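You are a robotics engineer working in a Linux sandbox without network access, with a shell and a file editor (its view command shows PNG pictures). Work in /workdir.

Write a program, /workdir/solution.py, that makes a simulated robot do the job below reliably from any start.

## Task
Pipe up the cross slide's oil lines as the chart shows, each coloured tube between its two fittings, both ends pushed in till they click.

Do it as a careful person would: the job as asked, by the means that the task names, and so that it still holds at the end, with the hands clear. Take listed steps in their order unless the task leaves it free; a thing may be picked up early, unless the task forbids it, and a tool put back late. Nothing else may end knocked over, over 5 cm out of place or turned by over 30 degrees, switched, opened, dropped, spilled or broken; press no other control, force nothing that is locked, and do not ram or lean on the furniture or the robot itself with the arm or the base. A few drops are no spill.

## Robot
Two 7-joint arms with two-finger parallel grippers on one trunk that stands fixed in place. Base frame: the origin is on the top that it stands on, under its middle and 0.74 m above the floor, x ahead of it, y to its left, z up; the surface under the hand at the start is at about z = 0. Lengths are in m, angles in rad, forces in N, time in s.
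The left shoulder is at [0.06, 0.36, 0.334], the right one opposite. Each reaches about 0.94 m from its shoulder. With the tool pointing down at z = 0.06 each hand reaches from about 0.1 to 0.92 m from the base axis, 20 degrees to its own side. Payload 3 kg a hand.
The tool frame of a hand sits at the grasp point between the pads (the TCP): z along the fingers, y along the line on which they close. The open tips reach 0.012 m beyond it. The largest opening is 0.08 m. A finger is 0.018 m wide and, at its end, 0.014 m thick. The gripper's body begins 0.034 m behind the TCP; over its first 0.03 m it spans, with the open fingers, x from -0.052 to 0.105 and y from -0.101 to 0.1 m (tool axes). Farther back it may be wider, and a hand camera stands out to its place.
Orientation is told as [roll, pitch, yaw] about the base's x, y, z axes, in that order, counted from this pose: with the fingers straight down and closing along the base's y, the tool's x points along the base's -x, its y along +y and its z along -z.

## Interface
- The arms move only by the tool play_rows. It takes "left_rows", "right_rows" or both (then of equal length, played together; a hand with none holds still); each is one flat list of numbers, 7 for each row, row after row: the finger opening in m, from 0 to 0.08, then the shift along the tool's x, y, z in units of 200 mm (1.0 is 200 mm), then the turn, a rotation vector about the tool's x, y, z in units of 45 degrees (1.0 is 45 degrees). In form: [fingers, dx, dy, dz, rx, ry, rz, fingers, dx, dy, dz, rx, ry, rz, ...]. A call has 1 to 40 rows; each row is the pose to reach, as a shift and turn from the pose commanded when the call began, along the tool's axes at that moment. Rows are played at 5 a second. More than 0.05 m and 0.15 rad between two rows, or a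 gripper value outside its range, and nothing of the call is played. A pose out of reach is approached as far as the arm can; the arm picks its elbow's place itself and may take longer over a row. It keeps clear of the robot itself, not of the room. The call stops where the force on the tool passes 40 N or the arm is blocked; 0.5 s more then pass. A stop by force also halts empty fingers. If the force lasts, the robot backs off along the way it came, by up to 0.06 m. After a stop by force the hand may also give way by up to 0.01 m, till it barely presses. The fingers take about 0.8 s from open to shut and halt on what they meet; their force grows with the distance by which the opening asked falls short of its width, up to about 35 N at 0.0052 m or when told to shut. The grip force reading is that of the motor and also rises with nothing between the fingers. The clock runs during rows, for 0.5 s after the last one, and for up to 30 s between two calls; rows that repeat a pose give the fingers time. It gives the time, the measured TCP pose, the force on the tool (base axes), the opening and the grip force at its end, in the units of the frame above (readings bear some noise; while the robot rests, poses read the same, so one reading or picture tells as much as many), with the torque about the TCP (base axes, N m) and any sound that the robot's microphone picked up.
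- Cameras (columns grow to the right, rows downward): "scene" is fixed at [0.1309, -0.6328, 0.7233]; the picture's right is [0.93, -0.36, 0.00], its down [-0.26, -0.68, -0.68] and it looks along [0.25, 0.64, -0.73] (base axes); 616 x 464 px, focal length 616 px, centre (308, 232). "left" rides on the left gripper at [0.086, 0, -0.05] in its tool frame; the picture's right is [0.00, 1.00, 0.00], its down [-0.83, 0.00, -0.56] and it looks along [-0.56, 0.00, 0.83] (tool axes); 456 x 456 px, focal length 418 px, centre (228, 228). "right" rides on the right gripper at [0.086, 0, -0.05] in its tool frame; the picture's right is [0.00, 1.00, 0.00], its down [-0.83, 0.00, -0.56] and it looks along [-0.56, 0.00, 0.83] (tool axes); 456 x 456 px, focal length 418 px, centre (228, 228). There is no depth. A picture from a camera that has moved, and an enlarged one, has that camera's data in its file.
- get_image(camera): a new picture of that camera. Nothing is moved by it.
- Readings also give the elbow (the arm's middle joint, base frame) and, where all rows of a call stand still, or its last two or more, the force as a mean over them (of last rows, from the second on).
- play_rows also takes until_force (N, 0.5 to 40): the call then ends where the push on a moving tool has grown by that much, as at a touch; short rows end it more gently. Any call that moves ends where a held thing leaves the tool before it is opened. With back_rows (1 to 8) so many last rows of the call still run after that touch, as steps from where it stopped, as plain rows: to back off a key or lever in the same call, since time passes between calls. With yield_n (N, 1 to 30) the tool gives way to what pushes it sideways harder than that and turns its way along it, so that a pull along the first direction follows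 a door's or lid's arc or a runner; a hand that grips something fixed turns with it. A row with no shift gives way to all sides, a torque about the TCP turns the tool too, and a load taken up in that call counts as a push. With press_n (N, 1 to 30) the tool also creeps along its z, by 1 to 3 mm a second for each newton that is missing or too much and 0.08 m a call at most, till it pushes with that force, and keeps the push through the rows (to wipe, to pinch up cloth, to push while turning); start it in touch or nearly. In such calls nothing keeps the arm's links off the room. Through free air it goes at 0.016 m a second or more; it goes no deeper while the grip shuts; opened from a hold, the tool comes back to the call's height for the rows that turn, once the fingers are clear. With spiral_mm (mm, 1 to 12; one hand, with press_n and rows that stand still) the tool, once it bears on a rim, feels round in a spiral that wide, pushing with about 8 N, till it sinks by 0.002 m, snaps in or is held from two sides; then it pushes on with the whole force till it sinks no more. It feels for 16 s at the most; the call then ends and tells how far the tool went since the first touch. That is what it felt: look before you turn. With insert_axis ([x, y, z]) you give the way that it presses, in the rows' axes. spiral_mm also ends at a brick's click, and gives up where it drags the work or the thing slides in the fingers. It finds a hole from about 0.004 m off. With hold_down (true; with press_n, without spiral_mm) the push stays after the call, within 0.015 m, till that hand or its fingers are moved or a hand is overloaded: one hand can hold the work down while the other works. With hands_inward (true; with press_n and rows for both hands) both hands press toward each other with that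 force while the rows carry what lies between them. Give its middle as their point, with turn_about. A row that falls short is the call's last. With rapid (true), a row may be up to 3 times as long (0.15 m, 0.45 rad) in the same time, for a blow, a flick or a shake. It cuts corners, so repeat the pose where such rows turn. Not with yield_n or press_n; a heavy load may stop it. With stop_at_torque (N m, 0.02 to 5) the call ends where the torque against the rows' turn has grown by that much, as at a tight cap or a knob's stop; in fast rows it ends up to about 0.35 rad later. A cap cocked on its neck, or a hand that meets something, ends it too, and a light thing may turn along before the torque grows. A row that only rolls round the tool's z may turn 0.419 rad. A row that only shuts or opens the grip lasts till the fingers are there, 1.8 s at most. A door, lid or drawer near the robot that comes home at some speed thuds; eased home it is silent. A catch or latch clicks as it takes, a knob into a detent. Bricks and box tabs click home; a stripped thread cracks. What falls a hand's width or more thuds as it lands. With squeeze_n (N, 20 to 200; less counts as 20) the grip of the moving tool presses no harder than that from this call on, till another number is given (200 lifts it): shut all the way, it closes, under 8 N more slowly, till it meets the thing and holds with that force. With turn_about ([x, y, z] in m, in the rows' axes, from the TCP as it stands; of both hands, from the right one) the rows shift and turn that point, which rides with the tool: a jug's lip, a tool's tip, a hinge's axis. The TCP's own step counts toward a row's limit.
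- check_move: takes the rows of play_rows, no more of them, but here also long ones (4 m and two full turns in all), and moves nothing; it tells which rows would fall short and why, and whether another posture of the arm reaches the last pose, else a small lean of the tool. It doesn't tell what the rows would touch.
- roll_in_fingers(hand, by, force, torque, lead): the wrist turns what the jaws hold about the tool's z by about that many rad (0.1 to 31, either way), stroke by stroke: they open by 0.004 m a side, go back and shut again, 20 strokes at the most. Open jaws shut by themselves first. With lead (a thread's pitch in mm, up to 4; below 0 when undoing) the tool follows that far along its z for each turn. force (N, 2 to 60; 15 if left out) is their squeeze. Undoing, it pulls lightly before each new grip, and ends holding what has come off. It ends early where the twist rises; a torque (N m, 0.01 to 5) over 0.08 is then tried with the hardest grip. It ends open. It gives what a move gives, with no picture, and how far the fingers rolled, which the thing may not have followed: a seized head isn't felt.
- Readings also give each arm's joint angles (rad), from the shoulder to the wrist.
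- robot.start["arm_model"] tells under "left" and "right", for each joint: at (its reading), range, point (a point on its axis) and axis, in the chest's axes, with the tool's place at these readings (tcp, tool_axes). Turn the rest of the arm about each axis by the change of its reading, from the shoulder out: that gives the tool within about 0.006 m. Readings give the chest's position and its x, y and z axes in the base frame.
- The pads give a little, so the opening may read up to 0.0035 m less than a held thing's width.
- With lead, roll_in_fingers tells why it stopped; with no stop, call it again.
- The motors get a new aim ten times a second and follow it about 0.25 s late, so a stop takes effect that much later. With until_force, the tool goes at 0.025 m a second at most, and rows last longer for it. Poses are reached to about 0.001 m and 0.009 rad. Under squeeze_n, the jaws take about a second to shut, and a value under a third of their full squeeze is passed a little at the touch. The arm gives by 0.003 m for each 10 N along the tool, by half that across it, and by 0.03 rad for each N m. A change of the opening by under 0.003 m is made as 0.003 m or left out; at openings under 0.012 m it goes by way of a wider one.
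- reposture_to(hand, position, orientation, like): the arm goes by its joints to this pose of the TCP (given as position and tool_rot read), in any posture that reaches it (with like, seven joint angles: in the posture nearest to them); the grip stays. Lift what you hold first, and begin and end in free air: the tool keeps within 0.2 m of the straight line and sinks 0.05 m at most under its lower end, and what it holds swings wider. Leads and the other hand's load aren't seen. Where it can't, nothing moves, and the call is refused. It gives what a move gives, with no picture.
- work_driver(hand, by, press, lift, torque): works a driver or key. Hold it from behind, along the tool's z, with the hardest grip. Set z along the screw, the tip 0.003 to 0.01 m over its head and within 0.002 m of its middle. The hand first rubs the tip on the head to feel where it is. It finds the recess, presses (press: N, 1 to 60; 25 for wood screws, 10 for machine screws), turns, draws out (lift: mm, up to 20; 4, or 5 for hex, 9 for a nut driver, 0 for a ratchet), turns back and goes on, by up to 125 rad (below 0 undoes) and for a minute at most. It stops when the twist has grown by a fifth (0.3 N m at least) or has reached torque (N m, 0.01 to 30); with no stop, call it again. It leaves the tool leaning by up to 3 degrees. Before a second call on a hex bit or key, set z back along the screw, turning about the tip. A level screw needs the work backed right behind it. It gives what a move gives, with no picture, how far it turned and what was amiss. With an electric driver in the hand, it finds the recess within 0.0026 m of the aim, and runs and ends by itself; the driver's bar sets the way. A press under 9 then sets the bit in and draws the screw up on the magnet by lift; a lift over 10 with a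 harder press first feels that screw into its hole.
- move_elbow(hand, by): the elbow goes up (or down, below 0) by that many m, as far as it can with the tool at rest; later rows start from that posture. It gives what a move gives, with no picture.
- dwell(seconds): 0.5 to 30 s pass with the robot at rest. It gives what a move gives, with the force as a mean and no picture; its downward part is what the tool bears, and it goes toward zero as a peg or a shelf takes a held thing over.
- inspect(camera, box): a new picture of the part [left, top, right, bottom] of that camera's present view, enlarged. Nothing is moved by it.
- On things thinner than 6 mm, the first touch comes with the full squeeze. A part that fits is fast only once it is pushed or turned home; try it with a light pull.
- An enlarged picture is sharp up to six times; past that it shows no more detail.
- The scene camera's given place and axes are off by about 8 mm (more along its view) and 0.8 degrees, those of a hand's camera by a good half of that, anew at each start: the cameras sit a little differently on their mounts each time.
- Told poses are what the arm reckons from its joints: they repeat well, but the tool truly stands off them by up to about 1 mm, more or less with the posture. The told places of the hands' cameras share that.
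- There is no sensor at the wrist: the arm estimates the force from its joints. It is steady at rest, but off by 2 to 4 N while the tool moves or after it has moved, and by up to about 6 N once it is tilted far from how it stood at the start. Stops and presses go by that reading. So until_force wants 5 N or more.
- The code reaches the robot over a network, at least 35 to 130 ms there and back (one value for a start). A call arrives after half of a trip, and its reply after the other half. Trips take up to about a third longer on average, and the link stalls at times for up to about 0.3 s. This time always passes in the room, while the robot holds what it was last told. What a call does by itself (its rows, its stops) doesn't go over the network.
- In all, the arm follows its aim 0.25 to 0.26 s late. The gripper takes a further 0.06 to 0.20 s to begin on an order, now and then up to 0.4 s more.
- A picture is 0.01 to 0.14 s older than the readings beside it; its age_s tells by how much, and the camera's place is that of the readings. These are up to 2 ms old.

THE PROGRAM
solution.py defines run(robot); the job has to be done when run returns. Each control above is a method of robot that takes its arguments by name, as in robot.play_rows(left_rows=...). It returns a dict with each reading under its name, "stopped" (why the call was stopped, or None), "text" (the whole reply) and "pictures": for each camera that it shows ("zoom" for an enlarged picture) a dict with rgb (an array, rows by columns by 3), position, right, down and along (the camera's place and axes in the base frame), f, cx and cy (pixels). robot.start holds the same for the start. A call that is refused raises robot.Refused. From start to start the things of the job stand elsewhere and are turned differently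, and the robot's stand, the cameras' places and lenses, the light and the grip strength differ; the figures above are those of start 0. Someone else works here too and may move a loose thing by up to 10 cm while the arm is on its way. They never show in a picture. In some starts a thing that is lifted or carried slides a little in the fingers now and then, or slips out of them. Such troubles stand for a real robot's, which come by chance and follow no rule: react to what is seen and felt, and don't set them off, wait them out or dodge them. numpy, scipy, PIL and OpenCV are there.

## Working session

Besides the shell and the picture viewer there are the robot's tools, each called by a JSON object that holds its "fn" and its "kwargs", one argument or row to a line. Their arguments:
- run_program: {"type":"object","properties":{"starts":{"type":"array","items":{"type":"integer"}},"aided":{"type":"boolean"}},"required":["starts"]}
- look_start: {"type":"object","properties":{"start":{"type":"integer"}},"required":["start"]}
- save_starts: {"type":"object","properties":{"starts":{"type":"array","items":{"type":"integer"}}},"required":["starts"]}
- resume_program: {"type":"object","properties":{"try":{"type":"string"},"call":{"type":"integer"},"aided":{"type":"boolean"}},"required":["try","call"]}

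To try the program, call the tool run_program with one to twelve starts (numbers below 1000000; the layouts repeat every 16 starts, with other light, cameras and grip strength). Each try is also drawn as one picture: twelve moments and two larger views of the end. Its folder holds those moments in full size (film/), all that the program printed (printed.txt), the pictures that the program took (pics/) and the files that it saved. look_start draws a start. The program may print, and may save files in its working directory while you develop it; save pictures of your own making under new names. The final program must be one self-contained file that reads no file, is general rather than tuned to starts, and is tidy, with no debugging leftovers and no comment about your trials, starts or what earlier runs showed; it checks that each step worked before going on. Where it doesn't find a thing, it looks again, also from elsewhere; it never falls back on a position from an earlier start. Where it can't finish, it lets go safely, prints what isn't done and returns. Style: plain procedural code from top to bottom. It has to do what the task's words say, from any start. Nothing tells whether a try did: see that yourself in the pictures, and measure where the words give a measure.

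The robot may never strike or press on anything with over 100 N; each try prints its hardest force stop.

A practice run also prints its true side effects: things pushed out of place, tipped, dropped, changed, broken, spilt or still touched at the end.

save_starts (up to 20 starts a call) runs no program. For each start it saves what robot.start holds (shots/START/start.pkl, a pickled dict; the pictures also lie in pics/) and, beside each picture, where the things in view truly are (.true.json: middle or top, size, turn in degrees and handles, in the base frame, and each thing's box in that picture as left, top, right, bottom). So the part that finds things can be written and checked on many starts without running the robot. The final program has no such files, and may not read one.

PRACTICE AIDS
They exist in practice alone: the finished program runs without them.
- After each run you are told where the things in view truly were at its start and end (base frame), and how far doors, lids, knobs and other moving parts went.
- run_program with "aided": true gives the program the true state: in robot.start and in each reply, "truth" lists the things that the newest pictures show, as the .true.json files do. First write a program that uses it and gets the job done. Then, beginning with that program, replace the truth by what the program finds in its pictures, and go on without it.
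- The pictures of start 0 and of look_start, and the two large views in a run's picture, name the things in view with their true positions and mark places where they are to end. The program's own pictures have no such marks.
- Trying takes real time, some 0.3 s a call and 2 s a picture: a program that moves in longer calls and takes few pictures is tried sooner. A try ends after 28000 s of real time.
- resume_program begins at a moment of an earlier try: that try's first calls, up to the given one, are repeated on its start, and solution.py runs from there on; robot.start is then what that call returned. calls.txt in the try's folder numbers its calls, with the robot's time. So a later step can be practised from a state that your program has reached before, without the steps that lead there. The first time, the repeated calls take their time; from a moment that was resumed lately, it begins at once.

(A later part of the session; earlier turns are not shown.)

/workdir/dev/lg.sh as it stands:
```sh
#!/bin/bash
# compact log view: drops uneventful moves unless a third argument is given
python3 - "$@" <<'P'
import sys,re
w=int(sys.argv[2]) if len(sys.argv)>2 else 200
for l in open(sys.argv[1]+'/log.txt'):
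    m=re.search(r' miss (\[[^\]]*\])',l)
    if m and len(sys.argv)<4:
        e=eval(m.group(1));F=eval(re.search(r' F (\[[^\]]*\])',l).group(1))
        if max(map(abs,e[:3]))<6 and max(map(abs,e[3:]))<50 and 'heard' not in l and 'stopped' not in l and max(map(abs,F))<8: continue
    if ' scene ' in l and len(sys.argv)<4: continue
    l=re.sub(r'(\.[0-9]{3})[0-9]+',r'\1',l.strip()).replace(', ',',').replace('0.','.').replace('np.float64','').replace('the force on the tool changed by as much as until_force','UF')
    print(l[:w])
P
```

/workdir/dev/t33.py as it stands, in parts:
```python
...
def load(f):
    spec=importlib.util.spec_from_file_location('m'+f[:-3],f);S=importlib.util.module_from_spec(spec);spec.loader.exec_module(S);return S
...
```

{"fn": "run_program", "kwargs": {
  "starts": [81,83,86,89,90,92,93,95,96,103,104,37]
}}

```text
start 81: the program ran to its end; ended at 1081 s after 538 calls; force stops 0; side effects: none; picture: runs/033_start81/film.png
truly, at the start (base frame, m): red oil tube middle [0.299, -0.317, 0.003]; red tube end middle [0.229, -0.233, 0.006], turned -127.0 degrees; red tube end middle [0.199, -0.272, 0.006], turned -127.0 degrees; yellow oil tube middle [0.398, 0.352, 0.004]; yellow tube end middle [0.306, 0.29, 0.006], turned -46.0 degrees; yellow tube end middle [0.347, 0.256, 0.006], turned -43.0 degrees; green oil tube middle [0.508, -0.331, 0.003]; green tube end middle [0.405, -0.368, 0.006], turned -57.0 degrees; green tube end middle [0.432, -0.41, 0.006], turned -57.0 degrees; white oil tube middle [0.284, 0.483, 0.003]; white tube end middle [0.175, 0.475, 0.006], turned -73.0 degrees; white tube end middle [0.19, 0.427, 0.006], turned -73.0 degrees; orange oil tube middle [0.431, 0.377, 0.004];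 orange tube end middle [0.323, 0.4, 0.006], turned -89.0 degrees; orange tube end middle [0.325, 0.351, 0.006], turned -87.0 degrees; black oil tube middle [0.312, -0.125, 0.003]
truly, at the end (base frame, m): red oil tube middle [0.343, 0.185, 0.049]; red tube end middle [0.426, 0.185, 0.05], turned 39.0 degrees; red tube end middle [0.319, 0.15, 0.044], turned -121.0 degrees; yellow oil tube middle [0.387, 0.028, 0.097]; yellow tube end middle [0.494, 0.037, 0.058], turned 180.0 degrees; yellow tube end middle [0.32, 0.11, 0.044], turned -123.0 degrees; green oil tube middle [0.397, 0.101, 0.058]; green tube end middle [0.319, 0.07, 0.044], turned -57.0 degrees; green tube end middle [0.431, 0.08, 0.058], turned -121.0 degrees; white oil tube middle [0.351, -0.049, 0.085]; white tube end middle [0.431, -0.005, 0.058], turned 121.0 degrees; white tube end middle [0.319, 0.03, 0.044], turned -124.0 degrees; orange oil tube middle [0.413, -0.011, 0.075]; orange tube end middle [0.319, -0.01, 0.044], turned -123.0 degrees; orange tube end middle [0.431, -0.089, 0.058], turned 28.0 degrees; black oil tube middle [0.392, -0.032, 0.094]
b5+156 bSCREW+240 y1+316 yWAY+381 rOUT-430 rOUT+518 rIN+582 o4+657 oSTOP+718 w3-756 w3+833 wNUT+914 g2+984 gGIB+1049 check; All six lines are piped up.

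start 83: the program ran to its end; ended at 1779 s after 993 calls; force stops 1, the hardest at 40 N; side effects: none; picture: runs/033_start83/film.png
truly, at the start (base frame, m): red oil tube middle [0.348, -0.144, 0.007]; red tube end middle [0.243, -0.152, 0.006], turned -73.0 degrees; red tube end middle [0.258, -0.2, 0.006], turned -73.0 degrees; yellow oil tube middle [0.319, 0.293, 0.003]; yellow tube end middle [0.212, 0.317, 0.006], turned -89.0 degrees; yellow tube end middle [0.213, 0.267, 0.006], turned -89.0 degrees; green oil tube middle [0.363, -0.409, 0.003]; green tube end middle [0.258, -0.378, 0.006], turned -94.0 degrees; green tube end middle [0.255, -0.428, 0.006], turned -94.0 degrees; white oil tube middle [0.495, 0.466, 0.003]; white tube end middle [0.387, 0.486, 0.006], turned -88.0 degrees; white tube end middle [0.389, 0.436, 0.006], turned -88.0 degrees; orange oil tube middle [0.537, 0.401, 0.003]; orange tube end middle [0.429, 0.387, 0.006], turned -70.0 degrees; orange tube end middle [0.446, 0.34, 0.006], turned -70.0 degrees; black oil tube middle [0.437, -0.219, 0.003]
truly, at the end (base frame, m): red oil tube middle [0.345, 0.194, 0.049]; red tube end middle [0.426, 0.185, 0.05], turned -19.0 degrees; red tube end middle [0.318, 0.15, 0.044], turned -121.0 degrees; yellow oil tube middle [0.422, 0.107, 0.06]; yellow tube end middle [0.319, 0.11, 0.044], turned 144.0 degrees; yellow tube end middle [0.494, 0.037, 0.058], turned -60.0 degrees; green oil tube middle [0.389, 0.056, 0.086]; green tube end middle [0.319, 0.07, 0.044], turned 118.0 degrees; green tube end middle [0.431, 0.079, 0.058], turned -150.0 degrees; white oil tube middle [0.408, 0.054, 0.061]; white tube end middle [0.319, 0.03, 0.044], turned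 -123.0 degrees; white tube end middle [0.432, -0.005, 0.059], turned -2.0 degrees; orange oil tube middle [0.343, -0.089, 0.059]; orange tube end middle [0.43, -0.089, 0.058], turned 120.0 degrees; orange tube end middle [0.319, -0.01, 0.044], turned -123.0 degrees; black oil tube middle [0.415, -0.001, 0.07]
b5+145 bSCREW+206 rOUT+317 rIN+380 y1-425 y1+505 yWAY+568 o4+636 oSTOP+710 g2-745 g2+824 gGIB+886 w3+957 wNUT+1021 check GIB:0.43/3.0; homeGIB check GIB:0.50/2.0; homeGIB gGIB-1216 gGIB-1323 g2+1394 gGIB-1416 gGIB-1477 gGIB-1506 gGIB-1573 gGIB-1607 gGIB+1684 check NUT:0.56/1.5; homeNUT check; All six lines are piped up.

start 86: the program ran to its end; ended at 1075 s after 556 calls; force stops 0; side effects: none; picture: runs/033_start86/film.png
truly, at the start (base frame, m): red oil tube middle [0.308, -0.135, 0.003]; red tube end middle [0.198, -0.122, 0.006], turned -79.0 degrees; red tube end middle [0.207, -0.171, 0.006], turned -79.0 degrees; yellow oil tube middle [0.432, 0.252, 0.003]; yellow tube end middle [0.347, 0.271, 0.006], turned -107.0 degrees; yellow tube end middle [0.324, 0.245, 0.006], turned -118.0 degrees; green oil tube middle [0.355, -0.359, 0.003]; green tube end middle [0.246, -0.367, 0.006], turned -73.0 degrees; green tube end middle [0.261, -0.415, 0.006], turned -73.0 degrees; white oil tube middle [0.371, 0.429, 0.003]; white tube end middle [0.281, 0.474, 0.006], turned -117.0 degrees; white tube end middle [0.259, 0.43, 0.006], turned -117.0 degrees; orange oil tube middle [0.543, 0.358, 0.003]; orange tube end middle [0.441, 0.397, 0.006], turned -98.0 degrees; orange tube end middle [0.434, 0.348, 0.006], turned -98.0 degrees; black oil tube middle [0.519, -0.174, 0.003]
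truly, at the end (base frame, m): red oil tube middle [0.345, 0.188, 0.049]; red tube end middle [0.427, 0.186, 0.05], turned -18.0 degrees; red tube end middle [0.319, 0.15, 0.044], turned -150.0 degrees; yellow oil tube middle [0.397, 0.034, 0.073]; yellow tube end middle [0.494, 0.037, 0.058], turned -179.0 degrees; yellow tube end middle [0.32, 0.109, 0.045], turned -59.0 degrees; green oil tube middle [0.391, 0.106, 0.054]; green tube end middle [0.319, 0.07, 0.044], turned -57.0 degrees; green tube end middle [0.431, 0.079, 0.058], turned -180.0 degrees; white oil tube middle [0.409, 0.054, 0.069]; white tube end middle [0.319, 0.03, 0.044], turned -123.0 degrees; white tube end middle [0.43, -0.006, 0.058], turned -1.0 degrees; orange oil tube middle [0.351, -0.107, 0.083]; orange tube end middle [0.431, -0.089, 0.058], turned 120.0 degrees; orange tube end middle [0.319, -0.01, 0.044], turned -123.0 degrees; black oil tube middle [0.404, -0.102, 0.06]
y1+155 yWAY-190 yWAY+254 rOUT+326 rIN+392 b5+466 bSCREW+542 o4-579 o4+654 oSTOP+730 w3+800 wNUT+860 g2-899 g2+981 gGIB+1045 check; All six lines are piped up.

start 89: the program ran to its end; ended at 1428 s after 803 calls; force stops 0; side effects: none; picture: runs/033_start89/film.png
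truly, at the start (base frame, m): red oil tube middle [0.325, -0.285, 0.003]; red tube end middle [0.22, -0.258, 0.006], turned -91.0 degrees; red tube end middle [0.219, -0.308, 0.006], turned -91.0 degrees; yellow oil tube middle [0.464, 0.252, 0.003]; yellow tube end middle [0.38, 0.321, 0.006], turned -116.0 degrees; yellow tube end middle [0.357, 0.276, 0.006], turned -116.0 degrees; green oil tube middle [0.437, -0.318, 0.003]; green tube end middle [0.33, -0.341, 0.006], turned -71.0 degrees; green tube end middle [0.35, -0.385, 0.006], turned -65.0 degrees; white oil tube middle [0.45, 0.469, 0.003]; white tube end middle [0.34, 0.47, 0.006], turned -77.0 degrees; white tube end middle [0.352, 0.421, 0.006], turned -77.0 degrees; orange oil tube middle [0.309, 0.315, 0.003]; orange tube end middle [0.214, 0.291, 0.006], turned -80.0 degrees; orange tube end middle [0.223, 0.241, 0.006], turned -80.0 degrees; black oil tube middle [0.415, -0.193, 0.003]
truly, at the end (base frame, m): red oil tube middle [0.293, 0.188, 0.05]; red tube end middle [0.376, 0.185, 0.05], turned -20.0 degrees; red tube end middle [0.27, 0.15, 0.044], turned -149.0 degrees; yellow oil tube middle [0.347, 0.021, 0.083]; yellow tube end middle [0.444, 0.037, 0.058], turned -152.0 degrees; yellow tube end middle [0.27, 0.11, 0.044], turned -123.0 degrees; green oil tube middle [0.344, 0.101, 0.066]; green tube end middle [0.269, 0.07, 0.044], turned -57.0 degrees; green tube end middle [0.38, 0.079, 0.058], turned -120.0 degrees; white oil tube middle [0.355, 0.061, 0.07]; white tube end middle [0.269, 0.03, 0.044], turned -122.0 degrees; white tube end middle [0.381, -0.005, 0.058], turned 1.0 degrees; orange oil tube middle [0.357, -0.003, 0.07]; orange tube end middle [0.269, -0.01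, 0.044], turned -96.0 degrees; orange tube end middle [0.381, -0.089, 0.058], turned 0.0 degrees; black oil tube middle [0.375, -0.088, 0.078]
b5+147 bSCREW-180 bSCREW-194 bSCREW-238 bSCREW+331 o4-371 o4-408 o4+486 oSTOP+559 y1+628 yWAY-674 yWAY+738 rOUT-780 rOUT-832 rOUT+915 rIN+982 w3+1056 wNUT+1118 g2-1139 g2+1207 gGIB+1274 check GIB:0.50/2.5; homeGIB check GIB:0.52/2.5; homeGIB check; All six lines are piped up.

start 90: the program ran to its end; ended at 1098 s after 563 calls; force stops 0; side effects: none; picture: runs/033_start90/film.png
truly, at the start (base frame, m): red oil tube middle [0.462, -0.258, 0.003]; red tube end middle [0.353, -0.249, 0.006], turned -81.0 degrees; red tube end middle [0.361, -0.298, 0.006], turned -81.0 degrees; yellow oil tube middle [0.427, 0.253, 0.003]; yellow tube end middle [0.367, 0.217, 0.006], turned -98.0 degrees; yellow tube end middle [0.361, 0.168, 0.006], turned -98.0 degrees; green oil tube middle [0.416, -0.326, 0.003]; green tube end middle [0.305, -0.345, 0.006], turned -57.0 degrees; green tube end middle [0.332, -0.387, 0.006], turned -57.0 degrees; white oil tube middle [0.354, 0.413, 0.003]; white tube end middle [0.245, 0.416, 0.006], turned -79.0 degrees; white tube end middle [0.255, 0.367, 0.006], turned -79.0 degrees; orange oil tube middle [0.481, 0.389, 0.003]; orange tube end middle [0.377, 0.423, 0.006], turned -95.0 degrees; orange tube end middle [0.373, 0.373, 0.006], turned -95.0 degrees; black oil tube middle [0.409, -0.146, 0.003]
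truly, at the end (base frame, m): red oil tube middle [0.346, 0.186, 0.049]; red tube end middle [0.427, 0.185, 0.05], turned -19.0 degrees; red tube end middle [0.319, 0.15, 0.044], turned -118.0 degrees; yellow oil tube middle [0.426, 0.042, 0.061]; yellow tube end middle [0.32, 0.11, 0.044], turned -157.0 degrees; yellow tube end middle [0.494, 0.037, 0.058], turned -156.0 degrees; green oil tube middle [0.412, 0.068, 0.072]; green tube end middle [0.431, 0.079, 0.058], turned 60.0 degrees; green tube end middle [0.32, 0.07, 0.044], turned -56.0 degrees; white oil tube middle [0.401, 0.057, 0.067]; white tube end middle [0.319, 0.03, 0.044], turned -122.0 degrees; white tube end middle [0.431, -0.005, 0.058], turned 78.0 degrees; orange oil tube middle [0.415, -0.008, 0.078]; orange tube end middle [0.319, -0.01, 0.044], turned -122.0 degrees; orange tube end middle [0.431, -0.089, 0.058], turned 1.0 degrees; black oil tube middle [0.421, -0.003, 0.073]
y1+145 yWAY+227 b5+302 bSCREW+363 o4+431 oSTOP-467 oSTOP+529 rOUT+605 rIN+670 w3-712 w3+788 wNUT+885 g2+957 gGIB-995 gGIB+1069 check; All six lines are piped up.

start 92: the program ran to its end; ended at 1153 s after 581 calls; force stops 1, the hardest at 40 N; side effects: none; picture: runs/033_start92/film.png
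truly, at the start (base frame, m): red oil tube middle [0.437, -0.232, 0.003]; red tube end middle [0.358, -0.156, 0.006], turned -120.0 degrees; red tube end middle [0.333, -0.2, 0.006], turned -120.0 degrees; yellow oil tube middle [0.386, 0.393, 0.003]; yellow tube end middle [0.277, 0.361, 0.006], turned -63.0 degrees; yellow tube end middle [0.31, 0.322, 0.006], turned -66.0 degrees; green oil tube middle [0.301, -0.257, 0.003]; green tube end middle [0.192, -0.269, 0.006], turned -68.0 degrees; green tube end middle [0.211, -0.315, 0.006], turned -68.0 degrees; white oil tube middle [0.294, 0.51, 0.003]; white tube end middle [0.208, 0.557, 0.006], turned -123.0 degrees; white tube end middle [0.18, 0.516, 0.006], turned -123.0 degrees; orange oil tube middle [0.4, 0.436, 0.004]; orange tube end middle [0.302, 0.48, 0.006], turned -102.0 degrees; orange tube end middle [0.292, 0.445, 0.006], turned -104.0 degrees; black oil tube middle [0.469, -0.084, 0.003]
truly, at the end (base frame, m): red oil tube middle [0.344, 0.286, 0.049]; red tube end middle [0.427, 0.285, 0.05], turned -20.0 degrees; red tube end middle [0.319, 0.25, 0.044], turned -145.0 degrees; yellow oil tube middle [0.428, 0.219, 0.097]; yellow tube end middle [0.319, 0.21, 0.044], turned -123.0 degrees; yellow tube end middle [0.494, 0.137, 0.058], turned 27.0 degrees; green oil tube middle [0.385, 0.122, 0.086]; green tube end middle [0.319, 0.169, 0.044], turned -123.0 degrees; green tube end middle [0.43, 0.179, 0.058], turned -121.0 degrees; white oil tube middle [0.405, 0.134, 0.072]; white tube end middle [0.319, 0.131, 0.044], turned -121.0 degrees; white tube end middle [0.431, 0.094, 0.058], turned 93.0 degrees; orange oil tube middle [0.412, 0.08, 0.073]; orange tube end middle [0.319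, 0.09, 0.044], turned -122.0 degrees; orange tube end middle [0.431, 0.01, 0.058], turned 96.0 degrees; black oil tube middle [0.413, 0.097, 0.071]
y1-115 y1+188 yWAY+253 b5+322 bSCREW+386 o4-409 o4-446 o4+526 oSTOP+592 rOUT+671 rIN+736 w3-779 w3+863 wNUT+933 g2-974 g2+1054 gGIB+1121 check; All six lines are piped up.

start 93: the program ran to its end; ended at 1110 s after 569 calls; force stops 1, the hardest at 40 N; side effects: none; picture: runs/033_start93/film.png
truly, at the start (base frame, m): red oil tube middle [0.458, -0.256, 0.004]; red tube end middle [0.35, -0.232, 0.006], turned -91.0 degrees; red tube end middle [0.355, -0.285, 0.006], turned -87.0 degrees; yellow oil tube middle [0.298, 0.284, 0.003]; yellow tube end middle [0.189, 0.288, 0.006], turned -79.0 degrees; yellow tube end middle [0.199, 0.239, 0.006], turned -79.0 degrees; green oil tube middle [0.407, -0.32, 0.003]; green tube end middle [0.304, -0.356, 0.006], turned -58.0 degrees; green tube end middle [0.331, -0.398, 0.006], turned -58.0 degrees; white oil tube middle [0.456, 0.497, 0.003]; white tube end middle [0.348, 0.491, 0.006], turned -74.0 degrees; white tube end middle [0.362, 0.443, 0.006], turned -74.0 degrees; orange oil tube middle [0.307, 0.372, 0.003]; orange tube end middle [0.207, 0.415, 0.006], turned -100.0 degrees; orange tube end middle [0.198, 0.366, 0.006], turned -100.0 degrees; black oil tube middle [0.24, -0.146, 0.003]
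truly, at the end (base frame, m): red oil tube middle [0.292, 0.191, 0.05]; red tube end middle [0.377, 0.185, 0.05], turned -20.0 degrees; red tube end middle [0.269, 0.15, 0.044], turned -177.0 degrees; yellow oil tube middle [0.368, 0.129, 0.076]; yellow tube end middle [0.269, 0.109, 0.044], turned -58.0 degrees; yellow tube end middle [0.444, 0.037, 0.058], turned 60.0 degrees; green oil tube middle [0.34, 0.016, 0.091]; green tube end middle [0.381, 0.079, 0.058], turned 180.0 degrees; green tube end middle [0.269, 0.07, 0.044], turned -57.0 degrees; white oil tube middle [0.342, 0.062, 0.071]; white tube end middle [0.269, 0.03, 0.044], turned -122.0 degrees; white tube end middle [0.381, -0.005, 0.058], turned 92.0 degrees; orange oil tube middle [0.361, -0.019, 0.073]; orange tube end middle [0.269, -0.01, 0.044], turned -123.0 degrees; orange tube end middle [0.381, -0.089, 0.058], turned 96.0 degrees; black oil tube middle [0.367, 0.001, 0.081]
b5+147 bSCREW+208 y1-247 y1+330 yWAY-354 yWAY+457 rOUT+532 rIN-570 rIN+633 o4-675 o4+752 oSTOP+815 w3+884 wNUT+948 g2+1019 gGIB+1080 check; All six lines are piped up.

start 95: the program ran to its end; ended at 1411 s after 770 calls; force stops 0; side effects: none; picture: runs/033_start95/film.png
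truly, at the start (base frame, m): red oil tube middle [0.305, -0.152, 0.004]; yellow oil tube middle [0.474, 0.363, 0.003]; yellow tube end middle [0.386, 0.426, 0.006], turned -115.0 degrees; yellow tube end middle [0.365, 0.381, 0.006], turned -115.0 degrees; green oil tube middle [0.327, -0.208, 0.004]; green tube end middle [0.221, -0.222, 0.006], turned -70.0 degrees; green tube end middle [0.233, -0.268, 0.006], turned -68.0 degrees; white oil tube middle [0.477, 0.515, 0.003]; white tube end middle [0.4, 0.592, 0.006], turned -122.0 degrees; white tube end middle [0.374, 0.549, 0.006], turned -122.0 degrees; orange oil tube middle [0.335, 0.317, 0.006]; orange tube end middle [0.252, 0.383, 0.006], turned -118.0 degrees; orange tube end middle [0.229, 0.338, 0.006], turned -118.0 degrees; black oil tube middle [0.465, -0.068, 0.003]; black tube end middle [0.356, -0.06, 0.006], turned -81.0 degrees; black tube end middle [0.364, -0.11, 0.006], turned -81.0 degrees
truly, at the end (base frame, m): red oil tube middle [0.383, 0.266, 0.071]; red tube end middle [0.319, 0.25, 0.044], turned 57.0 degrees; red tube end middle [0.427, 0.285, 0.05], turned 130.0 degrees; yellow oil tube middle [0.387, 0.121, 0.087]; yellow tube end middle [0.494, 0.137, 0.058], turned -180.0 degrees; yellow tube end middle [0.319, 0.21, 0.044], turned -124.0 degrees; green oil tube middle [0.362, 0.231, 0.098]; green tube end middle [0.431, 0.179, 0.058], turned 1.0 degrees; green tube end middle [0.319, 0.17, 0.044], turned 43.0 degrees; white oil tube middle [0.367, 0.048, 0.091]; white tube end middle [0.431, 0.095, 0.058], turned 150.0 degrees; white tube end middle [0.319, 0.13, 0.044], turned -122.0 degrees; orange oil tube middle [0.415, 0.095, 0.081]; orange tube end middle [0.319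, 0.09, 0.044], turned -105.0 degrees; orange tube end middle [0.431, 0.011, 0.059], turned 62.0 degrees; black oil tube middle [0.416, 0.098, 0.069]
b5+148 bSCREW+211 o4-245 o4+315 oSTOP+380 y1+449 yWAY+512 rOUT+589 rIN+648pop check IN:0.09/2.5; rIN-728 rIN-774pop check OUT:0.08/1.5; rOUT-834 rOUT-881 rOUT-943 rOUT+1033 rIN+1094 g2+1164 gGIB+1233 w3+1306 wNUT+1383 check; All six lines are piped up.

start 96: the program ran to its end; ended at 1188 s after 587 calls; force stops 0; side effects: none; picture: runs/033_start96/film.png
truly, at the start (base frame, m): red oil tube middle [0.247, -0.193, 0.005]; red tube end middle [0.163, -0.126, 0.006], turned -120.0 degrees; red tube end middle [0.139, -0.17, 0.006], turned -120.0 degrees; yellow oil tube middle [0.295, 0.268, 0.006]; yellow tube end middle [0.227, 0.252, 0.009], turned -110.0 degrees; yellow tube end middle [0.192, 0.226, 0.006], turned -122.0 degrees; green oil tube middle [0.353, -0.232, 0.003]; green tube end middle [0.244, -0.24, 0.006], turned -72.0 degrees; green tube end middle [0.259, -0.288, 0.006], turned -72.0 degrees; white oil tube middle [0.368, 0.597, 0.003]; white tube end middle [0.285, 0.526, 0.006], turned -63.0 degrees; orange oil tube middle [0.295, 0.324, 0.003]; orange tube end middle [0.186, 0.322, 0.006], turned -102.0 degrees; black oil tube middle [0.25, -0.069, 0.003]; black tube end middle [0.146, -0.026, 0.006], turned -90.0 degrees; black tube end middle [0.146, -0.076, 0.006], turned -90.0 degrees
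truly, at the end (base frame, m): red oil tube middle [0.333, 0.153, 0.07]; red tube end middle [0.377, 0.235, 0.05], turned -160.0 degrees; red tube end middle [0.269, 0.2, 0.044], turned -122.0 degrees; yellow oil tube middle [0.367, 0.146, 0.078]; yellow tube end middle [0.444, 0.087, 0.058], turned -180.0 degrees; yellow tube end middle [0.269, 0.16, 0.045], turned 59.0 degrees; green oil tube middle [0.337, 0.179, 0.073]; green tube end middle [0.269, 0.12, 0.044], turned -123.0 degrees; green tube end middle [0.381, 0.129, 0.058], turned -29.0 degrees; white oil tube middle [0.35, 0.117, 0.097]; white tube end middle [0.269, 0.08, 0.044], turned -123.0 degrees; white tube end middle [0.381, 0.045, 0.058], turned -1.0 degrees; orange oil tube middle [0.303, -0.054, 0.081]; orange tube end middle [0.269, 0.04, 0.044], turned 56.0 degrees; orange tube end middle [0.381, -0.039, 0.058], turned -60.0 degrees; black oil tube middle [0.354, -0.056, 0.071]
y1-119 y1+245 yWAY+310 b5+379 bSCREW-423 bSCREW-466 bSCREW+538 o4-578 o4+653 oSTOP+734 rOUT+808 rIN+880 g2+958 gGIB+1022 w3+1094 wNUT+1157 check; All six lines are piped up.

start 103: the program ran to its end; ended at 1161 s after 587 calls; force stops 0; side effects: none; picture: runs/033_start103/film.png
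truly, at the start (base frame, m): red oil tube middle [0.318, -0.159, 0.003]; red tube end middle [0.228, -0.098, 0.006], turned -111.0 degrees; red tube end middle [0.21, -0.144, 0.006], turned -111.0 degrees; yellow oil tube middle [0.538, 0.347, 0.003]; yellow tube end middle [0.429, 0.342, 0.006], turned -74.0 degrees; yellow tube end middle [0.442, 0.294, 0.006], turned -74.0 degrees; green oil tube middle [0.422, -0.377, 0.003]; green tube end middle [0.346, -0.299, 0.006], turned -123.0 degrees; green tube end middle [0.319, -0.341, 0.006], turned -123.0 degrees; white oil tube middle [0.474, 0.482, 0.003]; white tube end middle [0.377, 0.532, 0.006], turned -104.0 degrees; white tube end middle [0.365, 0.483, 0.006], turned -104.0 degrees; orange oil tube middle [0.289, 0.366, 0.003]; orange tube end middle [0.183, 0.338, 0.006], turned -62.0 degrees; orange tube end middle [0.207, 0.294, 0.006], turned -62.0 degrees; black oil tube middle [0.425, -0.126, 0.003]
truly, at the end (base frame, m): red oil tube middle [0.338, 0.232, 0.053]; red tube end middle [0.427, 0.235, 0.05], turned -20.0 degrees; red tube end middle [0.319, 0.2, 0.044], turned -146.0 degrees; yellow oil tube middle [0.424, 0.165, 0.082]; yellow tube end middle [0.319, 0.16, 0.044], turned -122.0 degrees; yellow tube end middle [0.494, 0.087, 0.058], turned 29.0 degrees; green oil tube middle [0.386, 0.18, 0.088]; green tube end middle [0.319, 0.12, 0.044], turned -123.0 degrees; green tube end middle [0.431, 0.129, 0.058], turned -60.0 degrees; white oil tube middle [0.361, 0.005, 0.095]; white tube end middle [0.431, 0.045, 0.058], turned 61.0 degrees; white tube end middle [0.319, 0.08, 0.044], turned -123.0 degrees; orange oil tube middle [0.346, -0.052, 0.092]; orange tube end middle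 [0.431, -0.039, 0.058], turned 120.0 degrees; orange tube end middle [0.319, 0.04, 0.044], turned -104.0 degrees; black oil tube middle [0.413, 0.047, 0.071]
y1-112 y1+230 yWAY+294 b5-330 b5+422 bSCREW+485 o4-524 o4+600 oSTOP+680 rOUT+753 rIN-791 rIN+856 g2+933 gGIB+997 w3+1064 wNUT+1129 check; All six lines are piped up.

start 104: the program ran to its end; ended at 1459 s after 743 calls; force stops 0; side effects: none; picture: runs/033_start104/film.png
truly, at the start (base frame, m): red oil tube middle [0.334, -0.208, 0.003]; red tube end middle [0.236, -0.16, 0.006], turned -102.0 degrees; red tube end middle [0.226, -0.209, 0.006], turned -102.0 degrees; yellow oil tube middle [0.279, 0.208, 0.003]; yellow tube end middle [0.18, 0.19, 0.006], turned -81.0 degrees; yellow tube end middle [0.188, 0.14, 0.006], turned -81.0 degrees; green oil tube middle [0.435, -0.414, 0.003]; green tube end middle [0.352, -0.342, 0.006], turned -118.0 degrees; green tube end middle [0.329, -0.387, 0.006], turned -118.0 degrees; white oil tube middle [0.376, 0.445, 0.003]; white tube end middle [0.308, 0.53, 0.006], turned -129.0 degrees; white tube end middle [0.277, 0.491, 0.006], turned -129.0 degrees; orange oil tube middle [0.287, 0.355, 0.003]; orange tube end middle [0.18, 0.374, 0.006], turned -87.0 degrees; orange tube end middle [0.183, 0.324, 0.006], turned -87.0 degrees; black oil tube middle [0.3, 0.021, 0.03]
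truly, at the end (base frame, m): red oil tube middle [0.347, 0.192, 0.046]; red tube end middle [0.427, 0.185, 0.05], turned -19.0 degrees; red tube end middle [0.319, 0.15, 0.044], turned -120.0 degrees; yellow oil tube middle [0.421, 0.071, 0.064]; yellow tube end middle [0.494, 0.036, 0.058], turned -60.0 degrees; yellow tube end middle [0.319, 0.109, 0.044], turned -58.0 degrees; green oil tube middle [0.387, 0.13, 0.077]; green tube end middle [0.319, 0.07, 0.044], turned -123.0 degrees; green tube end middle [0.431, 0.079, 0.058], turned -29.0 degrees; white oil tube middle [0.351, 0.057, 0.091]; white tube end middle [0.319, 0.03, 0.044], turned 122.0 degrees; white tube end middle [0.431, -0.005, 0.058], turned -151.0 degrees; orange oil tube middle [0.353, -0.1, 0.06]; orange tube end middle [0.43, -0.089, 0.058], turned 62.0 degrees; orange tube end middle [0.319, -0.01, 0.044], turned -123.0 degrees; black oil tube middle [0.388, -0.091, 0.05]
b5+168 bSCREW-217 bSCREW+304 y1+375 yWAY-528 yWAY-579 yWAY+641 rOUT+711 rIN+776 o4-798 o4-843 o4+918 oSTOP+996 g2+1068 gGIB+1129 w3-1242 w3+1312 wNUT+1374 check IN:0.33/1.5; homeIN check; All six lines are piped up.

start 37: the program ran to its end; ended at 1182 s after 607 calls; force stops 0; side effects: none; picture: runs/033_start37/film.png
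truly, at the start (base frame, m): red oil tube middle [0.307, -0.16, 0.003]; red tube end middle [0.198, -0.157, 0.006], turned -78.0 degrees; red tube end middle [0.208, -0.206, 0.006], turned -78.0 degrees; yellow oil tube middle [0.327, 0.222, 0.003]; yellow tube end middle [0.226, 0.238, 0.006], turned -98.0 degrees; yellow tube end middle [0.219, 0.188, 0.006], turned -98.0 degrees; green oil tube middle [0.297, -0.234, 0.003]; green tube end middle [0.19, -0.265, 0.006], turned -55.0 degrees; green tube end middle [0.219, -0.306, 0.006], turned -55.0 degrees; white oil tube middle [0.495, 0.454, 0.003]; white tube end middle [0.399, 0.505, 0.006], turned -105.0 degrees; white tube end middle [0.386, 0.457, 0.006], turned -105.0 degrees; orange oil tube middle [0.372, 0.359, 0.003]; orange tube end middle [0.295, 0.437, 0.006], turned -122.0 degrees; orange tube end middle [0.269, 0.394, 0.006], turned -122.0 degrees; black oil tube middle [0.426, -0.141, 0.003]
truly, at the end (base frame, m): red oil tube middle [0.357, 0.23, 0.073]; red tube end middle [0.427, 0.185, 0.05], turned 161.0 degrees; red tube end middle [0.319, 0.15, 0.044], turned 148.0 degrees; yellow oil tube middle [0.401, 0.029, 0.073]; yellow tube end middle [0.494, 0.037, 0.058], turned 178.0 degrees; yellow tube end middle [0.319, 0.11, 0.044], turned -57.0 degrees; green oil tube middle [0.375, 0.129, 0.074]; green tube end middle [0.319, 0.07, 0.044], turned -56.0 degrees; green tube end middle [0.431, 0.079, 0.058], turned 165.0 degrees; white oil tube middle [0.4, 0.065, 0.094]; white tube end middle [0.319, 0.03, 0.044], turned -123.0 degrees; white tube end middle [0.431, -0.005, 0.058], turned -60.0 degrees; orange oil tube middle [0.415, -0.004, 0.083]; orange tube end middle [0.319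, -0.01, 0.044], turned -123.0 degrees; orange tube end middle [0.431, -0.089, 0.058], turned -1.0 degrees; black oil tube middle [0.372, -0.084, 0.085]
y1+152 yWAY+212 b5-246 b5+318 bSCREW-362 bSCREW+440 rOUT-481 rOUT+568 rIN-603 rIN+671 g2-709 g2+786 gGIB+850 o4-887 o4+962 oSTOP+1021 w3+1090 wNUT+1152 check WAY:0.27/0.0; All six lines are piped up.
```

```bash
cd /workdir/dev; mkdir -p old/v33; cp src.py part2.py chart.py part3.py old/v33/; cp ../solution.py old/v33_solution.py; python3 att.py ../runs/033_start{83,89,92,93,95,104,96,103} | sed -E 's/(w01[0-9]) w01[0-9]/\1/' | grep -v -E 'GIVE\S* w01[0-9] w01[0-9] (spot\S* )?SNAP$' | cut -c1-220; grep -h -o -i "heard: [a-z ,]*" ../runs/033_*/log.txt | sort | uniq -c; for s in 83 92 93; do ./lg.sh ../runs/033_start$s 300 all | grep -B3 -A2 "passed its"; echo; done
```

```text
## /033_start83
[98 206] red OUT r:GIVE(0.25,0.0)@0.317,-0.161,y-0.2 high4 w012 w011 spot[.401,.433] nosnap nosnap SNAP
[176 380] yellow 1 l:shift(0.70,0.0)@0.215,0.317,y0.0 w012 spot[.187,.068]
[333 710] green 2 r:shift(0.70,0.0)@0.261,-0.379,y0.0 w012 spot[.477,-.409]
[455 957] white NUT r:GIVE(0.00,0.0)@0.387,-0.243,y1.5 w012 w011 SNAP check
[542 1038] green HOME GIB w012 check
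[610 1104] green HOME GIB w012 POP nosnap short[1,22,-4,-7,4,-19]
[630 1176] green GIB 
[649 1216] green GIB w013 POP spot[.363,.316] nosnap nosnap nosnap spot[.454,.393]
[730 1394] green GIB l:GIVE(0.00,0.0)@0.370,-0.085,y-3.1 nostudy
[741 1416] green GIB w011 POP spot[.363,-.175] SNAP
[772 1477] green GIB l:GIVE(0.25,0.0)@0.378,-0.097,y-3.4 high8
[785 1506] green GIB w011 POP spot[.259,-.172] SNAP
[817 1573] green GIB l:shift(0.35,0.3)@0.271,-0.131,y-3.4 high4 w0 w0
[832 1607] green GIB l:GIVE(0.00,0.0)@0.306,-0.150,y-4.0 w011 w013 SNAP check
[923 1700] white HOME NUT w013 check
## /033_start89
[68 147] black SCREW r:shift(0.00,-0.7)@0.409,-0.288,y1.4 w011 spot[.325,-.220]
[86 180] black SCREW l:shift(0.00,0.7)@0.325,-0.239,y-3.3 nostudy
[91 194] black SCREW r:shift(0.00,-0.7)@0.325,-0.238,y1.6 w011 spot[.179,.106]
[111 238] black SCREW l:GIVE(0.25,0.0)@0.176,0.107,y-0.6 w011 w012 nosnap SNAP
[149 331] orange 4 l:shift(0.70,0.0)@0.217,0.291,y0.2 w012 spot[.379,.364]
[169 371] orange 4 l:shift(0.00,0.0)@0.353,0.392,y-1.9 w012 spot[.531,.418]
[223 486] orange STOP r:GIVE(0.25,0.0)@0.362,-0.292,y1.3 w012 w011 nosnap SNAP
[293 628] yellow WAY l:shift(0.35,2.4)@0.360,-0.145,y-1.5 w011 spot[.338,.319]
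[344 738] red OUT l:shift(0.35,0.0)@0.232,-0.258,y0.0 w012 spot[.403,-.307]
[364 780] red OUT l:shift(0.00,0.0)@0.401,-0.309,y-2.7 w012 spot[.292,-.165]
[521 1118] green 2 r:GIVE(0.00,0.0)@0.340,-0.390,y0.4 high6
[567 1207] green GIB l:GIVE(0.00,0.0)@0.399,0.332,y-2.1 w012 w011 SNAP check
[655 1291] green HOME GIB w011 check
[725 1349] green HOME GIB w011 POP SNAP check
## /033_start92
[34 56] yellow 1 l:shift(0.70,0.0)@0.279,0.363,y0.4 w012 spot[.416,.569]
[182 386] orange 4 l:GIVE(0.25,0.0)@0.282,0.450,y-0.2 high5 w008 w008
[195 409] orange 4 l:shift(0.35,0.7)@0.305,0.481,y0.5 w012 spot[.489,.598]
[347 736] white 3 l:shift(0.70,0.0)@0.209,0.557,y-0.6 w012 spot[.427,.557]
[435 933] green 2 r:shift(0.70,0.0)@0.213,-0.314,y0.4 w012 spot[.431,-.314]
[491 1054] green GIB l:GIVE(0.00,0.0)@0.224,-0.029,y0.4 w012 w012 SNAP check
## /033_start93
[96 208] yellow 1 r:shift(0.70,0.0)@0.192,0.288,y0.2 w012 spot[.171,.108]
[115 247] yellow 1 r:GIVE(0.00,0.0)@0.164,0.114,y1.0 w012 w011 spot[.378,.334] nosnap SNAP
[155 330] yellow WAY l:neck(0.00,0.7)@0.387,0.284,y-2.0 w017
[168 354] yellow WAY r:GIVE(0.00,0.0)@0.428,0.308,y3.8 w012 w012 nosnap SNAP
[242 532] red IN l:shift(0.35,-0.3)@0.459,0.362,y-2.9 w011 spot[.432,.356]
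[292 633] orange 4 l:shift(0.70,0.0)@0.209,0.414,y-0.2 w012 spot[.380,.364]
[480 1019] green GIB l:GIVE(0.25,0.0)@0.312,0.344,y-1.3 w012 w011 SNAP check
## /033_start95
[98 211] orange 4 l:shift(0.70,0.0)@0.255,0.381,y-0.4 w012 spot[.284,.559]
[282 589] red IN l:GIVE(0.00,0.0)@0.374,0.522,y-1.7 w012 w011 SNAP POP check
[354 667] red IN r:neck(0.00,0.3)@0.318,0.342,y1.6 w003 w002 spot[.336,.440]
[381 728] red IN l:shift(0.35,0.7)@0.331,0.341,y1.3 w011 spot[.407,.463] POP check
[439 790] red OUT l:shift(0.00,-0.7)@0.408,0.463,y-2.2 w012 spot[.364,.289]
[458 834] red OUT l:tube(0.70,0.0)@0.397,0.341,y1.3 high14
[478 881] red OUT l:tube(0.00,3.8)@0.424,0.361,y-1.4 w002 w001 spot[.215,.093]
[677 1306] white NUT l:GIVE(0.00,0.0)@0.399,-0.131,y-4.2 w012 w013 SNAP check
## 033_start104
[71 168] black SCREW l:shift(0.70,-0.3)@0.255,-0.258,y-4.5 w011 spot[.387,-.259]
[162 375] yellow WAY l:GIVE(0.00,0.0)@0.415,0.353,y1.3 w012 w011 nosnap nosnap nosnap spot[.209,-.080]
[216 528] yellow WAY l:shift(0.35,2.4)@0.240,-0.053,y-2.0 w011 spot[.375,.281]
[334 776] orange 4 l:neck(0.70,0.0)@0.217,0.374,y0.0 short[284,-61,42,-1,434,-2] nostudy
[342 798] orange 4 short[-201,151,-28,-4,-273,0] l:neck(0.70,0.0)@0.220,0.324,y0.0 w002 w001 spot[.401,.354]
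[500 1129] white 3 l:GIVE(0.00,0.0)@0.298,0.536,y-0.6 w012 w011 spot[.362,-.216] nosnap nosnap nosnap spot[.367,-.336]
[584 1312] white NUT l:GIVE(0.00,0.0)@0.366,0.266,y-2.1 w011 w012 SNAP check
[672 1390] red HOME IN w011 check
## /033_start96
[34 55] yellow 1 r:shift(0.35,0.3)@0.193,0.224,y-0.3 w012 spot[.172,.046]
[53 119] yellow 1 l:GIVE(0.00,0.0)@0.180,0.049,y-3.4 w012 w013 spot[.175,-.070] nosnap nosnap SNAP
[166 379] black SCREW l:shift(0.35,0.0)@0.421,-0.236,y-4.0 w011 spot[.323,-.170]
[186 423] black SCREW l:shift(0.00,0.0)@0.339,-0.178,y-4.0 w012 spot[.387,-.132]
[239 538] orange 4 l:neck(0.70,-0.3)@0.232,0.363,y-0.6 w002 w002 spot[.414,.401]
[497 1094] white NUT r:GIVE(0.00,0.0)@0.324,-0.192,y1.5 w013 w011 SNAP check
## 033_start103
[34 55] yellow 1 l:shift(0.00,-0.7)@0.430,0.342,y-0.5 w012 spot[.597,.483]
[52 112] yellow 1 l:GIVE(0.00,0.0)@0.596,0.496,y-1.7 w012 w011 spot[.194,-.056] nosnap SNAP
[133 294] black 5 l:shift(0.00,0.0)@0.342,-0.059,y-0.4 w012 spot[.408,-.267]
[222 485] orange 4 l:shift(0.70,0.0)@0.208,0.294,y0.4 w012 spot[.358,.388]
[346 753] red IN l:shift(0.00,-0.7)@0.417,0.459,y-2.8 w011 spot[.359,.401]
[497 1064] white NUT r:GIVE(0.00,0.0)@0.438,-0.200,y1.9 w012 w011 SNAP check
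      7 heard: pop
    151 heard: snap
[640 1196] left to [.319,.070,.196,-1.0,.0] miss [-1,0,-1,2,5,-5] q [.54,-.25,.32,2.74,.13,.65,-.26] F [-1.1,-1.7,-.9] w .026
[641 1198] left to [.319,.070,.096,-1.0,.0] miss [0,-1,1,-4,0,0] q [.5,.08,.33,2.76,-.08,.32,-.11] F [-.7,-1.3,.1] w .026
[642 1201] left to [.319,.070,.056,-1.0,.0] miss [0,0,0,1,-7,7] q [.57,.22,.21,2.74,-.27,.19,.04] F [-.2,-.7,1.0] w .026
[643 1206] REGRIP 2 .014 6.6 [-4.1,-2.7,3.8] stopped in row 5 (left hand): the force on the tool passed its limit at 40 N (the readings are from after the stop); the commanded pose is now the measured one [.0,-.0,4.0,-9.0,-9.0,-7.0]
[644 1208] left fingers .026 .025 .0 [-1.6,-2.5,-1.0]
[645 1209] left fingers .026 .025 .2 [-1.6,-2.5,-1.1]
```

```bash
cd /workdir/dev; ./lg.sh ../runs/033_start83 260 all | sed -n '/\[610 /,/\[649 /p' | cut -c1-250; ./lg.sh ../runs/033_start104 260 all | sed -n '/\[334 /,/\[352 /p' | cut -c1-300
```

```text
[610 1104] CHECK 5:.52/.0 SCREW:.58/.0 OUT:.50/.0 IN:.46/.0 1:.51/-.5 WAY:.48/.0 4:.51/.0 STOP:.52/.0 2:.51/.5 GIB:.50/2.0 3:.54/.0 NUT:.55/1.0
[610 1104] ===== green HOME GIB
[611 1115] left to [.4,.58,.38,.0,.598] miss [-1,0,0,5,-6,-4] q [-.06,-.13,-.37,2.06,-.27,1.76,-.38] F [-1.7,-2.4,-.5] w .08
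[612 1119] right to [.431,.079,.212,.0,.0] miss [-1,0,-2,-3,3,0] q [.08,.33,.82,2.09,-.32,.85,1.09] F [-.6,3.1,1.7] w .025
[613 1121] right to [.431,.079,.112,.0,.0] miss [0,0,1,-3,3,0] q [.21,.52,.66,2.1,-.51,.68,1.21] F [.3,1.2,.8] w .025
[614 1125] right to [.431,.079,.072,.0,.0] miss [0,0,0,5,-5,-4] q [.25,.61,.61,2.09,-.61,.62,1.27] F [-.8,2.5,1.1] w .025
[615 1131] REGRIP GIB .013 17.0 [-.8,2.1,.5] None [-.0,-1.0,.0,4.0,-5.0,-7.0]
[616 1132] right fingers .0 .012 26.0 [-1.1,2.5,3.4]
[617 1136] right to [.431,.078,.097,.003,-.007] miss [1,0,-1,0,0,0] q [.22,.56,.64,2.1,-.56,.64,1.24] F [-.4,2.5,-.8] w .011  ['heard: pop']
[618 1137] right to [.431,.079,.18,.0,.0] miss [0,0,0,3,2,-2] q [.12,.39,.77,2.1,-.38,.79,1.12] F [-.5,.2,-.6] w .011
[619 1139] right to [.431,.079,.087,.0,.0] miss [-1,1,0,3,2,-2] q [.23,.58,.63,2.09,-.57,.64,1.25] F [.2,2.3,.6] w .011
[620 1144] right to [.431,.079,.086,.0,.0] miss [0,0,-1,-4,2,0] q [.24,.58,.62,2.09,-.57,.63,1.25] F [-.7,1.8,1.0] w .011
[622 1146] right to [.431,.079,.076,.0,.0] miss [0,0,9,-4,2,0] q [.24,.58,.62,2.09,-.57,.63,1.25] F [.4,.8,1.1] w .011 stopped in row 4 (right hand): the force on the tool changed by as much as was asked; the
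[623 1163] PRESS GIB 4.8 ['the right : [-.005,-.001,-.003]'] [-5.2,-1.2,9.6] .011
[625 1164] right to [.426,.078,.086,-.009,-.019] miss [0,-1,-6,-2,3,-4] q [.27,.57,.58,2.12,-.57,.59,1.27] F [1.3,12.6,-4.5] w .011
[626 1170] right to [.431,.079,.086,.0,.0] miss [1,22,-4,-7,4,-19] q [.32,.62,.58,2.01,-.55,.68,1.26] F [.7,1.3,-.2] w .0 stopped in row 25 (right hand): the held thing left the tool; the commanded pose is now th
[627 1172] right to [.431,.079,.18,.0,.0] miss [-1,0,0,2,0,-2] q [.17,.37,.72,2.11,-.35,.78,1.1] F [-1.0,.8,-.9] w .0
[628 1173] right fingers .026 .026 .2 [-1.1,1.0,-.8]
[629 1175] right to [.431,.079,.204,.002,.0] miss [0,1,0,0,2,0] q [.15,.32,.74,2.1,-.3,.83,1.07] F [.1,1.5,-.3] w .026
[630 1176] right to [.431,.079,.319,.002,.0] miss [0,-1,0,0,0,0] q [.1,.13,.8,1.98,-.1,1.07,.94] F [-.7,.6,.5] w .026
[630 1176] ===== green GIB
[631 1181] right to [.4,-.58,.38,.0,.598] miss [-2,-1,-1,-1,-6,5] q [-.42,-.13,-.03,2.07,-.25,1.74,-.42] F [-1.0,2.3,-.2] w .08
[632 1183] left to [.489,.312,.360,.0,.598] miss [0,0,0,0,0,3] q [.17,.02,-.09,1.94,.05,1.78,.08] F [.1,-.8,1.8] w .08
[633 1183] see green plug_score []
[634 1186] left to [.322,.270,.360,.0,.598] miss [0,0,0,0,4,-3] q [.23,-.47,.0,2.44,.13,1.76,.21] F [-.5,-1.5,-.3] w .08
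[635 1186] see green plug_score []
[636 1189] left to [.322,.070,.360,.0,.598] miss [0,0,0,0,-3,-2] q [.38,-.21,.25,2.21,.38,1.64,.54] F [-2.2,-2.5,-.6] w .08
[637 1189] see green plug_score []
[638 1192] left to [.322,-.129,.360,.0,.598] miss [0,0,0,0,-3,4] q [.54,.24,.41,1.72,.38,1.57,.89] F [-1.2,-2.1,.0] w .08
[639 1192] see green plug_score []
[640 1196] left to [.319,.070,.196,-1.0,.0] miss [-1,0,-1,2,5,-5] q [.54,-.25,.32,2.74,.13,.65,-.26] F [-1.1,-1.7,-.9] w .026
[641 1198] left to [.319,.070,.096,-1.0,.0] miss [0,-1,1,-4,0,0] q [.5,.08,.33,2.76,-.08,.32,-.11] F [-.7,-1.3,.1] w .026
[642 1201] left to [.319,.070,.056,-1.0,.0] miss [0,0,0,1,-7,7] q [.57,.22,.21,2.74,-.27,.19,.04] F [-.2,-.7,1.0] w .026
[643 1206] REGRIP 2 .014 6.6 [-4.1,-2.7,3.8] stopped in row 5 (left hand): the force on the tool passed its limit at 40 N (the readings are from after the stop); the commanded pose is now the measured one [.0,-.0,4.0,-9.0,-9.0,-7.0]
[644 1208] left fingers .026 .025 .0 [-1.6,-2.5,-1.0]
[645 1209] left fingers .026 .025 .2 [-1.6,-2.5,-1.1]
[646 1210] left to [.320,.069,.081,-1.009,-.007] miss [-2,1,-1,0,0,0] q [.49,.13,.31,2.76,-.14,.25,-.07] F [-1.4,-1.6,-1.2] w .025  ['stops so far: 1,the hardest at 40 N']
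[647 1212] left fingers .07 .069 .0 [-1.3,-1.5,-1.3]
[648 1214] left to [.320,.069,.141,-1.009,-.007] miss [0,-1,0,0,0,0] q [.48,-.09,.37,2.76,.08,.45,-.23] F [-.3,-.9,-2.1] w .069  ['stops so far: 1,the hardest at 40 N']
[649 1216] left to [.320,.069,.221,-1.009,-.007] miss [0,1,0,0,-2,0] q [.52,-.32,.34,2.72,.17,.73,-.3] F [-.4,-2.1,-1.1] w .069  ['stops so far: 1,the hardest at 40 N']
[334 776] scene seated [] [.32,.149,.213,.001]
[334 776] ===== orange 4
[335 781] right to [.4,-.58,.38,.0,.598] miss [1,0,1,2,2,7] q [.89,-.37,-1.19,2.03,-.45,1.86,-.17] F [.5,2.9,-1.0] w .08
[336 784] right repostured [-.19,-.12,-.24,2.06,-.26,1.76,-.39] [.400,-.580,.379,-.002,.6,-.001] None
[337 786] left to [.242,.373,.360,.0,.598] miss [0,0,0,-2,1,2] q [-.08,-.78,.03,2.66,-.02,1.87,-.06] F [.3,.4,.6] w .079
[338 786] see orange plug_score [([.181,.374],0,.56),([.184,.324],0,.54)]
[338 786] grasp left [-.036,.7,.0,.017,2.95] [.217,.374,.015,.0,.7] hind .0 room .010 reach .034
[339 789] left to [-.143,.455,.303,.0,.0] miss [284,-61,42,-1,434,-2] q [-.11,-1.36,-.05,2.92,-.11,2.02,-.14] F [-.3,-.3,.0] w .079  ["left hand out of reach,approached as far as the arm can: row 4 (row 4: the arm would meet the robot's body; short by .02 m an
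[340 793] left to [.4,.58,.38,.0,.598] miss [-2,1,-1,4,4,2] q [-.13,-.13,-.3,2.06,-.27,1.76,-.39] F [-.7,.6,-.2] w .079
[341 798] left to [-.143,.455,.303,.0,.0] miss [1,1,0,-5,-4,5] q [-1.85,-1.48,-.72,2.94,-.71,1.62,-1.99] F [.0,-.7,.1] w .079
[342 798] study [] []
[342 798] ===== orange 4
[343 800] left to [.242,.374,.360,.0,.598] miss [-201,151,-28,-4,-273,0] q [-1.37,-1.44,.07,3.02,-.25,1.62,-1.37] F [-1.7,1.3,-.1] w .079  ["left hand out of reach,approached as far as the arm can: row 8 (row 8: the arm would meet the robot's body; short by .0
[344 803] left to [.4,.58,.38,.0,.598] miss [0,1,1,5,-4,-2] q [-1.5,-.24,.97,2.07,-.12,1.72,-.57] F [-.7,.5,.4] w .079
[345 806] left repostured [-.2,-.13,-.23,2.06,-.26,1.75,-.4] [.399,.580,.380,-.005,.595,-.002] None
[346 808] left to [.242,.374,.360,.0,.598] miss [1,-1,0,3,1,6] q [-.07,-.78,.02,2.65,-.02,1.86,-.05] F [-.6,.1,-.4] w .079
[347 808] see orange plug_score [([.181,.373],0,.56),([.184,.324],0,.51)]
[347 808] grasp left [-.036,.7,.0,.017,2.95] [.219,.324,.015,.0,.7] hind .0 room .015 reach .038
[348 811] left to [.226,.324,.336,.0,.598] miss [0,-1,1,2,6,-3] q [-.01,-.83,.11,2.74,.11,1.83,.04] F [.4,-.2,.4] w .079
[349 811] study [('orange',[.183,.323],4,.69)] []
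[350 813] left to [.219,.326,.407,.069,.0] miss [0,0,0,1,-2,-2] q [-.01,-1.38,.11,2.8,.11,1.72,.1] F [.8,.1,.0] w .017
[352 818] left to [.219,.326,.031,.069,.7] miss [-1,1,-1,-2,3,2] q [-.05,.19,.15,2.94,.13,.7,.05] F [-.3,.4,.5] w .017
```

```bash
cd /workdir/dev; cat > t34.py <<'E'
import pickle, numpy as np, cv2, sys
rows=[]
for spec in sys.argv[1:]:
    run,name,k=spec.split(':')
    D=[];f=open(f'../runs/{run}/data.pkl','rb')
    while True:
        try:D.append(pickle.load(f))
        except EOFError:break
    d=[d for d in D if d['tag']=='check'][int(k)]
    row=[cv2.resize(p['rgb'],(260,260),interpolation=cv2.INTER_AREA) for p in d['pics'][name]]
    hv=[h for h in D if h['tag']=='hover' and h['fitting']==name and h['call']<d['call']][-1]
    row.append(cv2.resize(hv['pic']['rgb'],(260,260),interpolation=cv2.INTER_AREA))
    row=np.concatenate(row,1).copy();cv2.putText(row,spec,(4,14),0,.5,(255,0,255),1);rows.append(row)
cv2.imwrite('m.png',np.concatenate(rows)[...,::-1])
E
python3 t34.py 033_start83:GIB:0 033_start89:GIB:0 032_start80:2:0 032_start74:2:0 033_start104:IN:0
```

```text
(no output)
```

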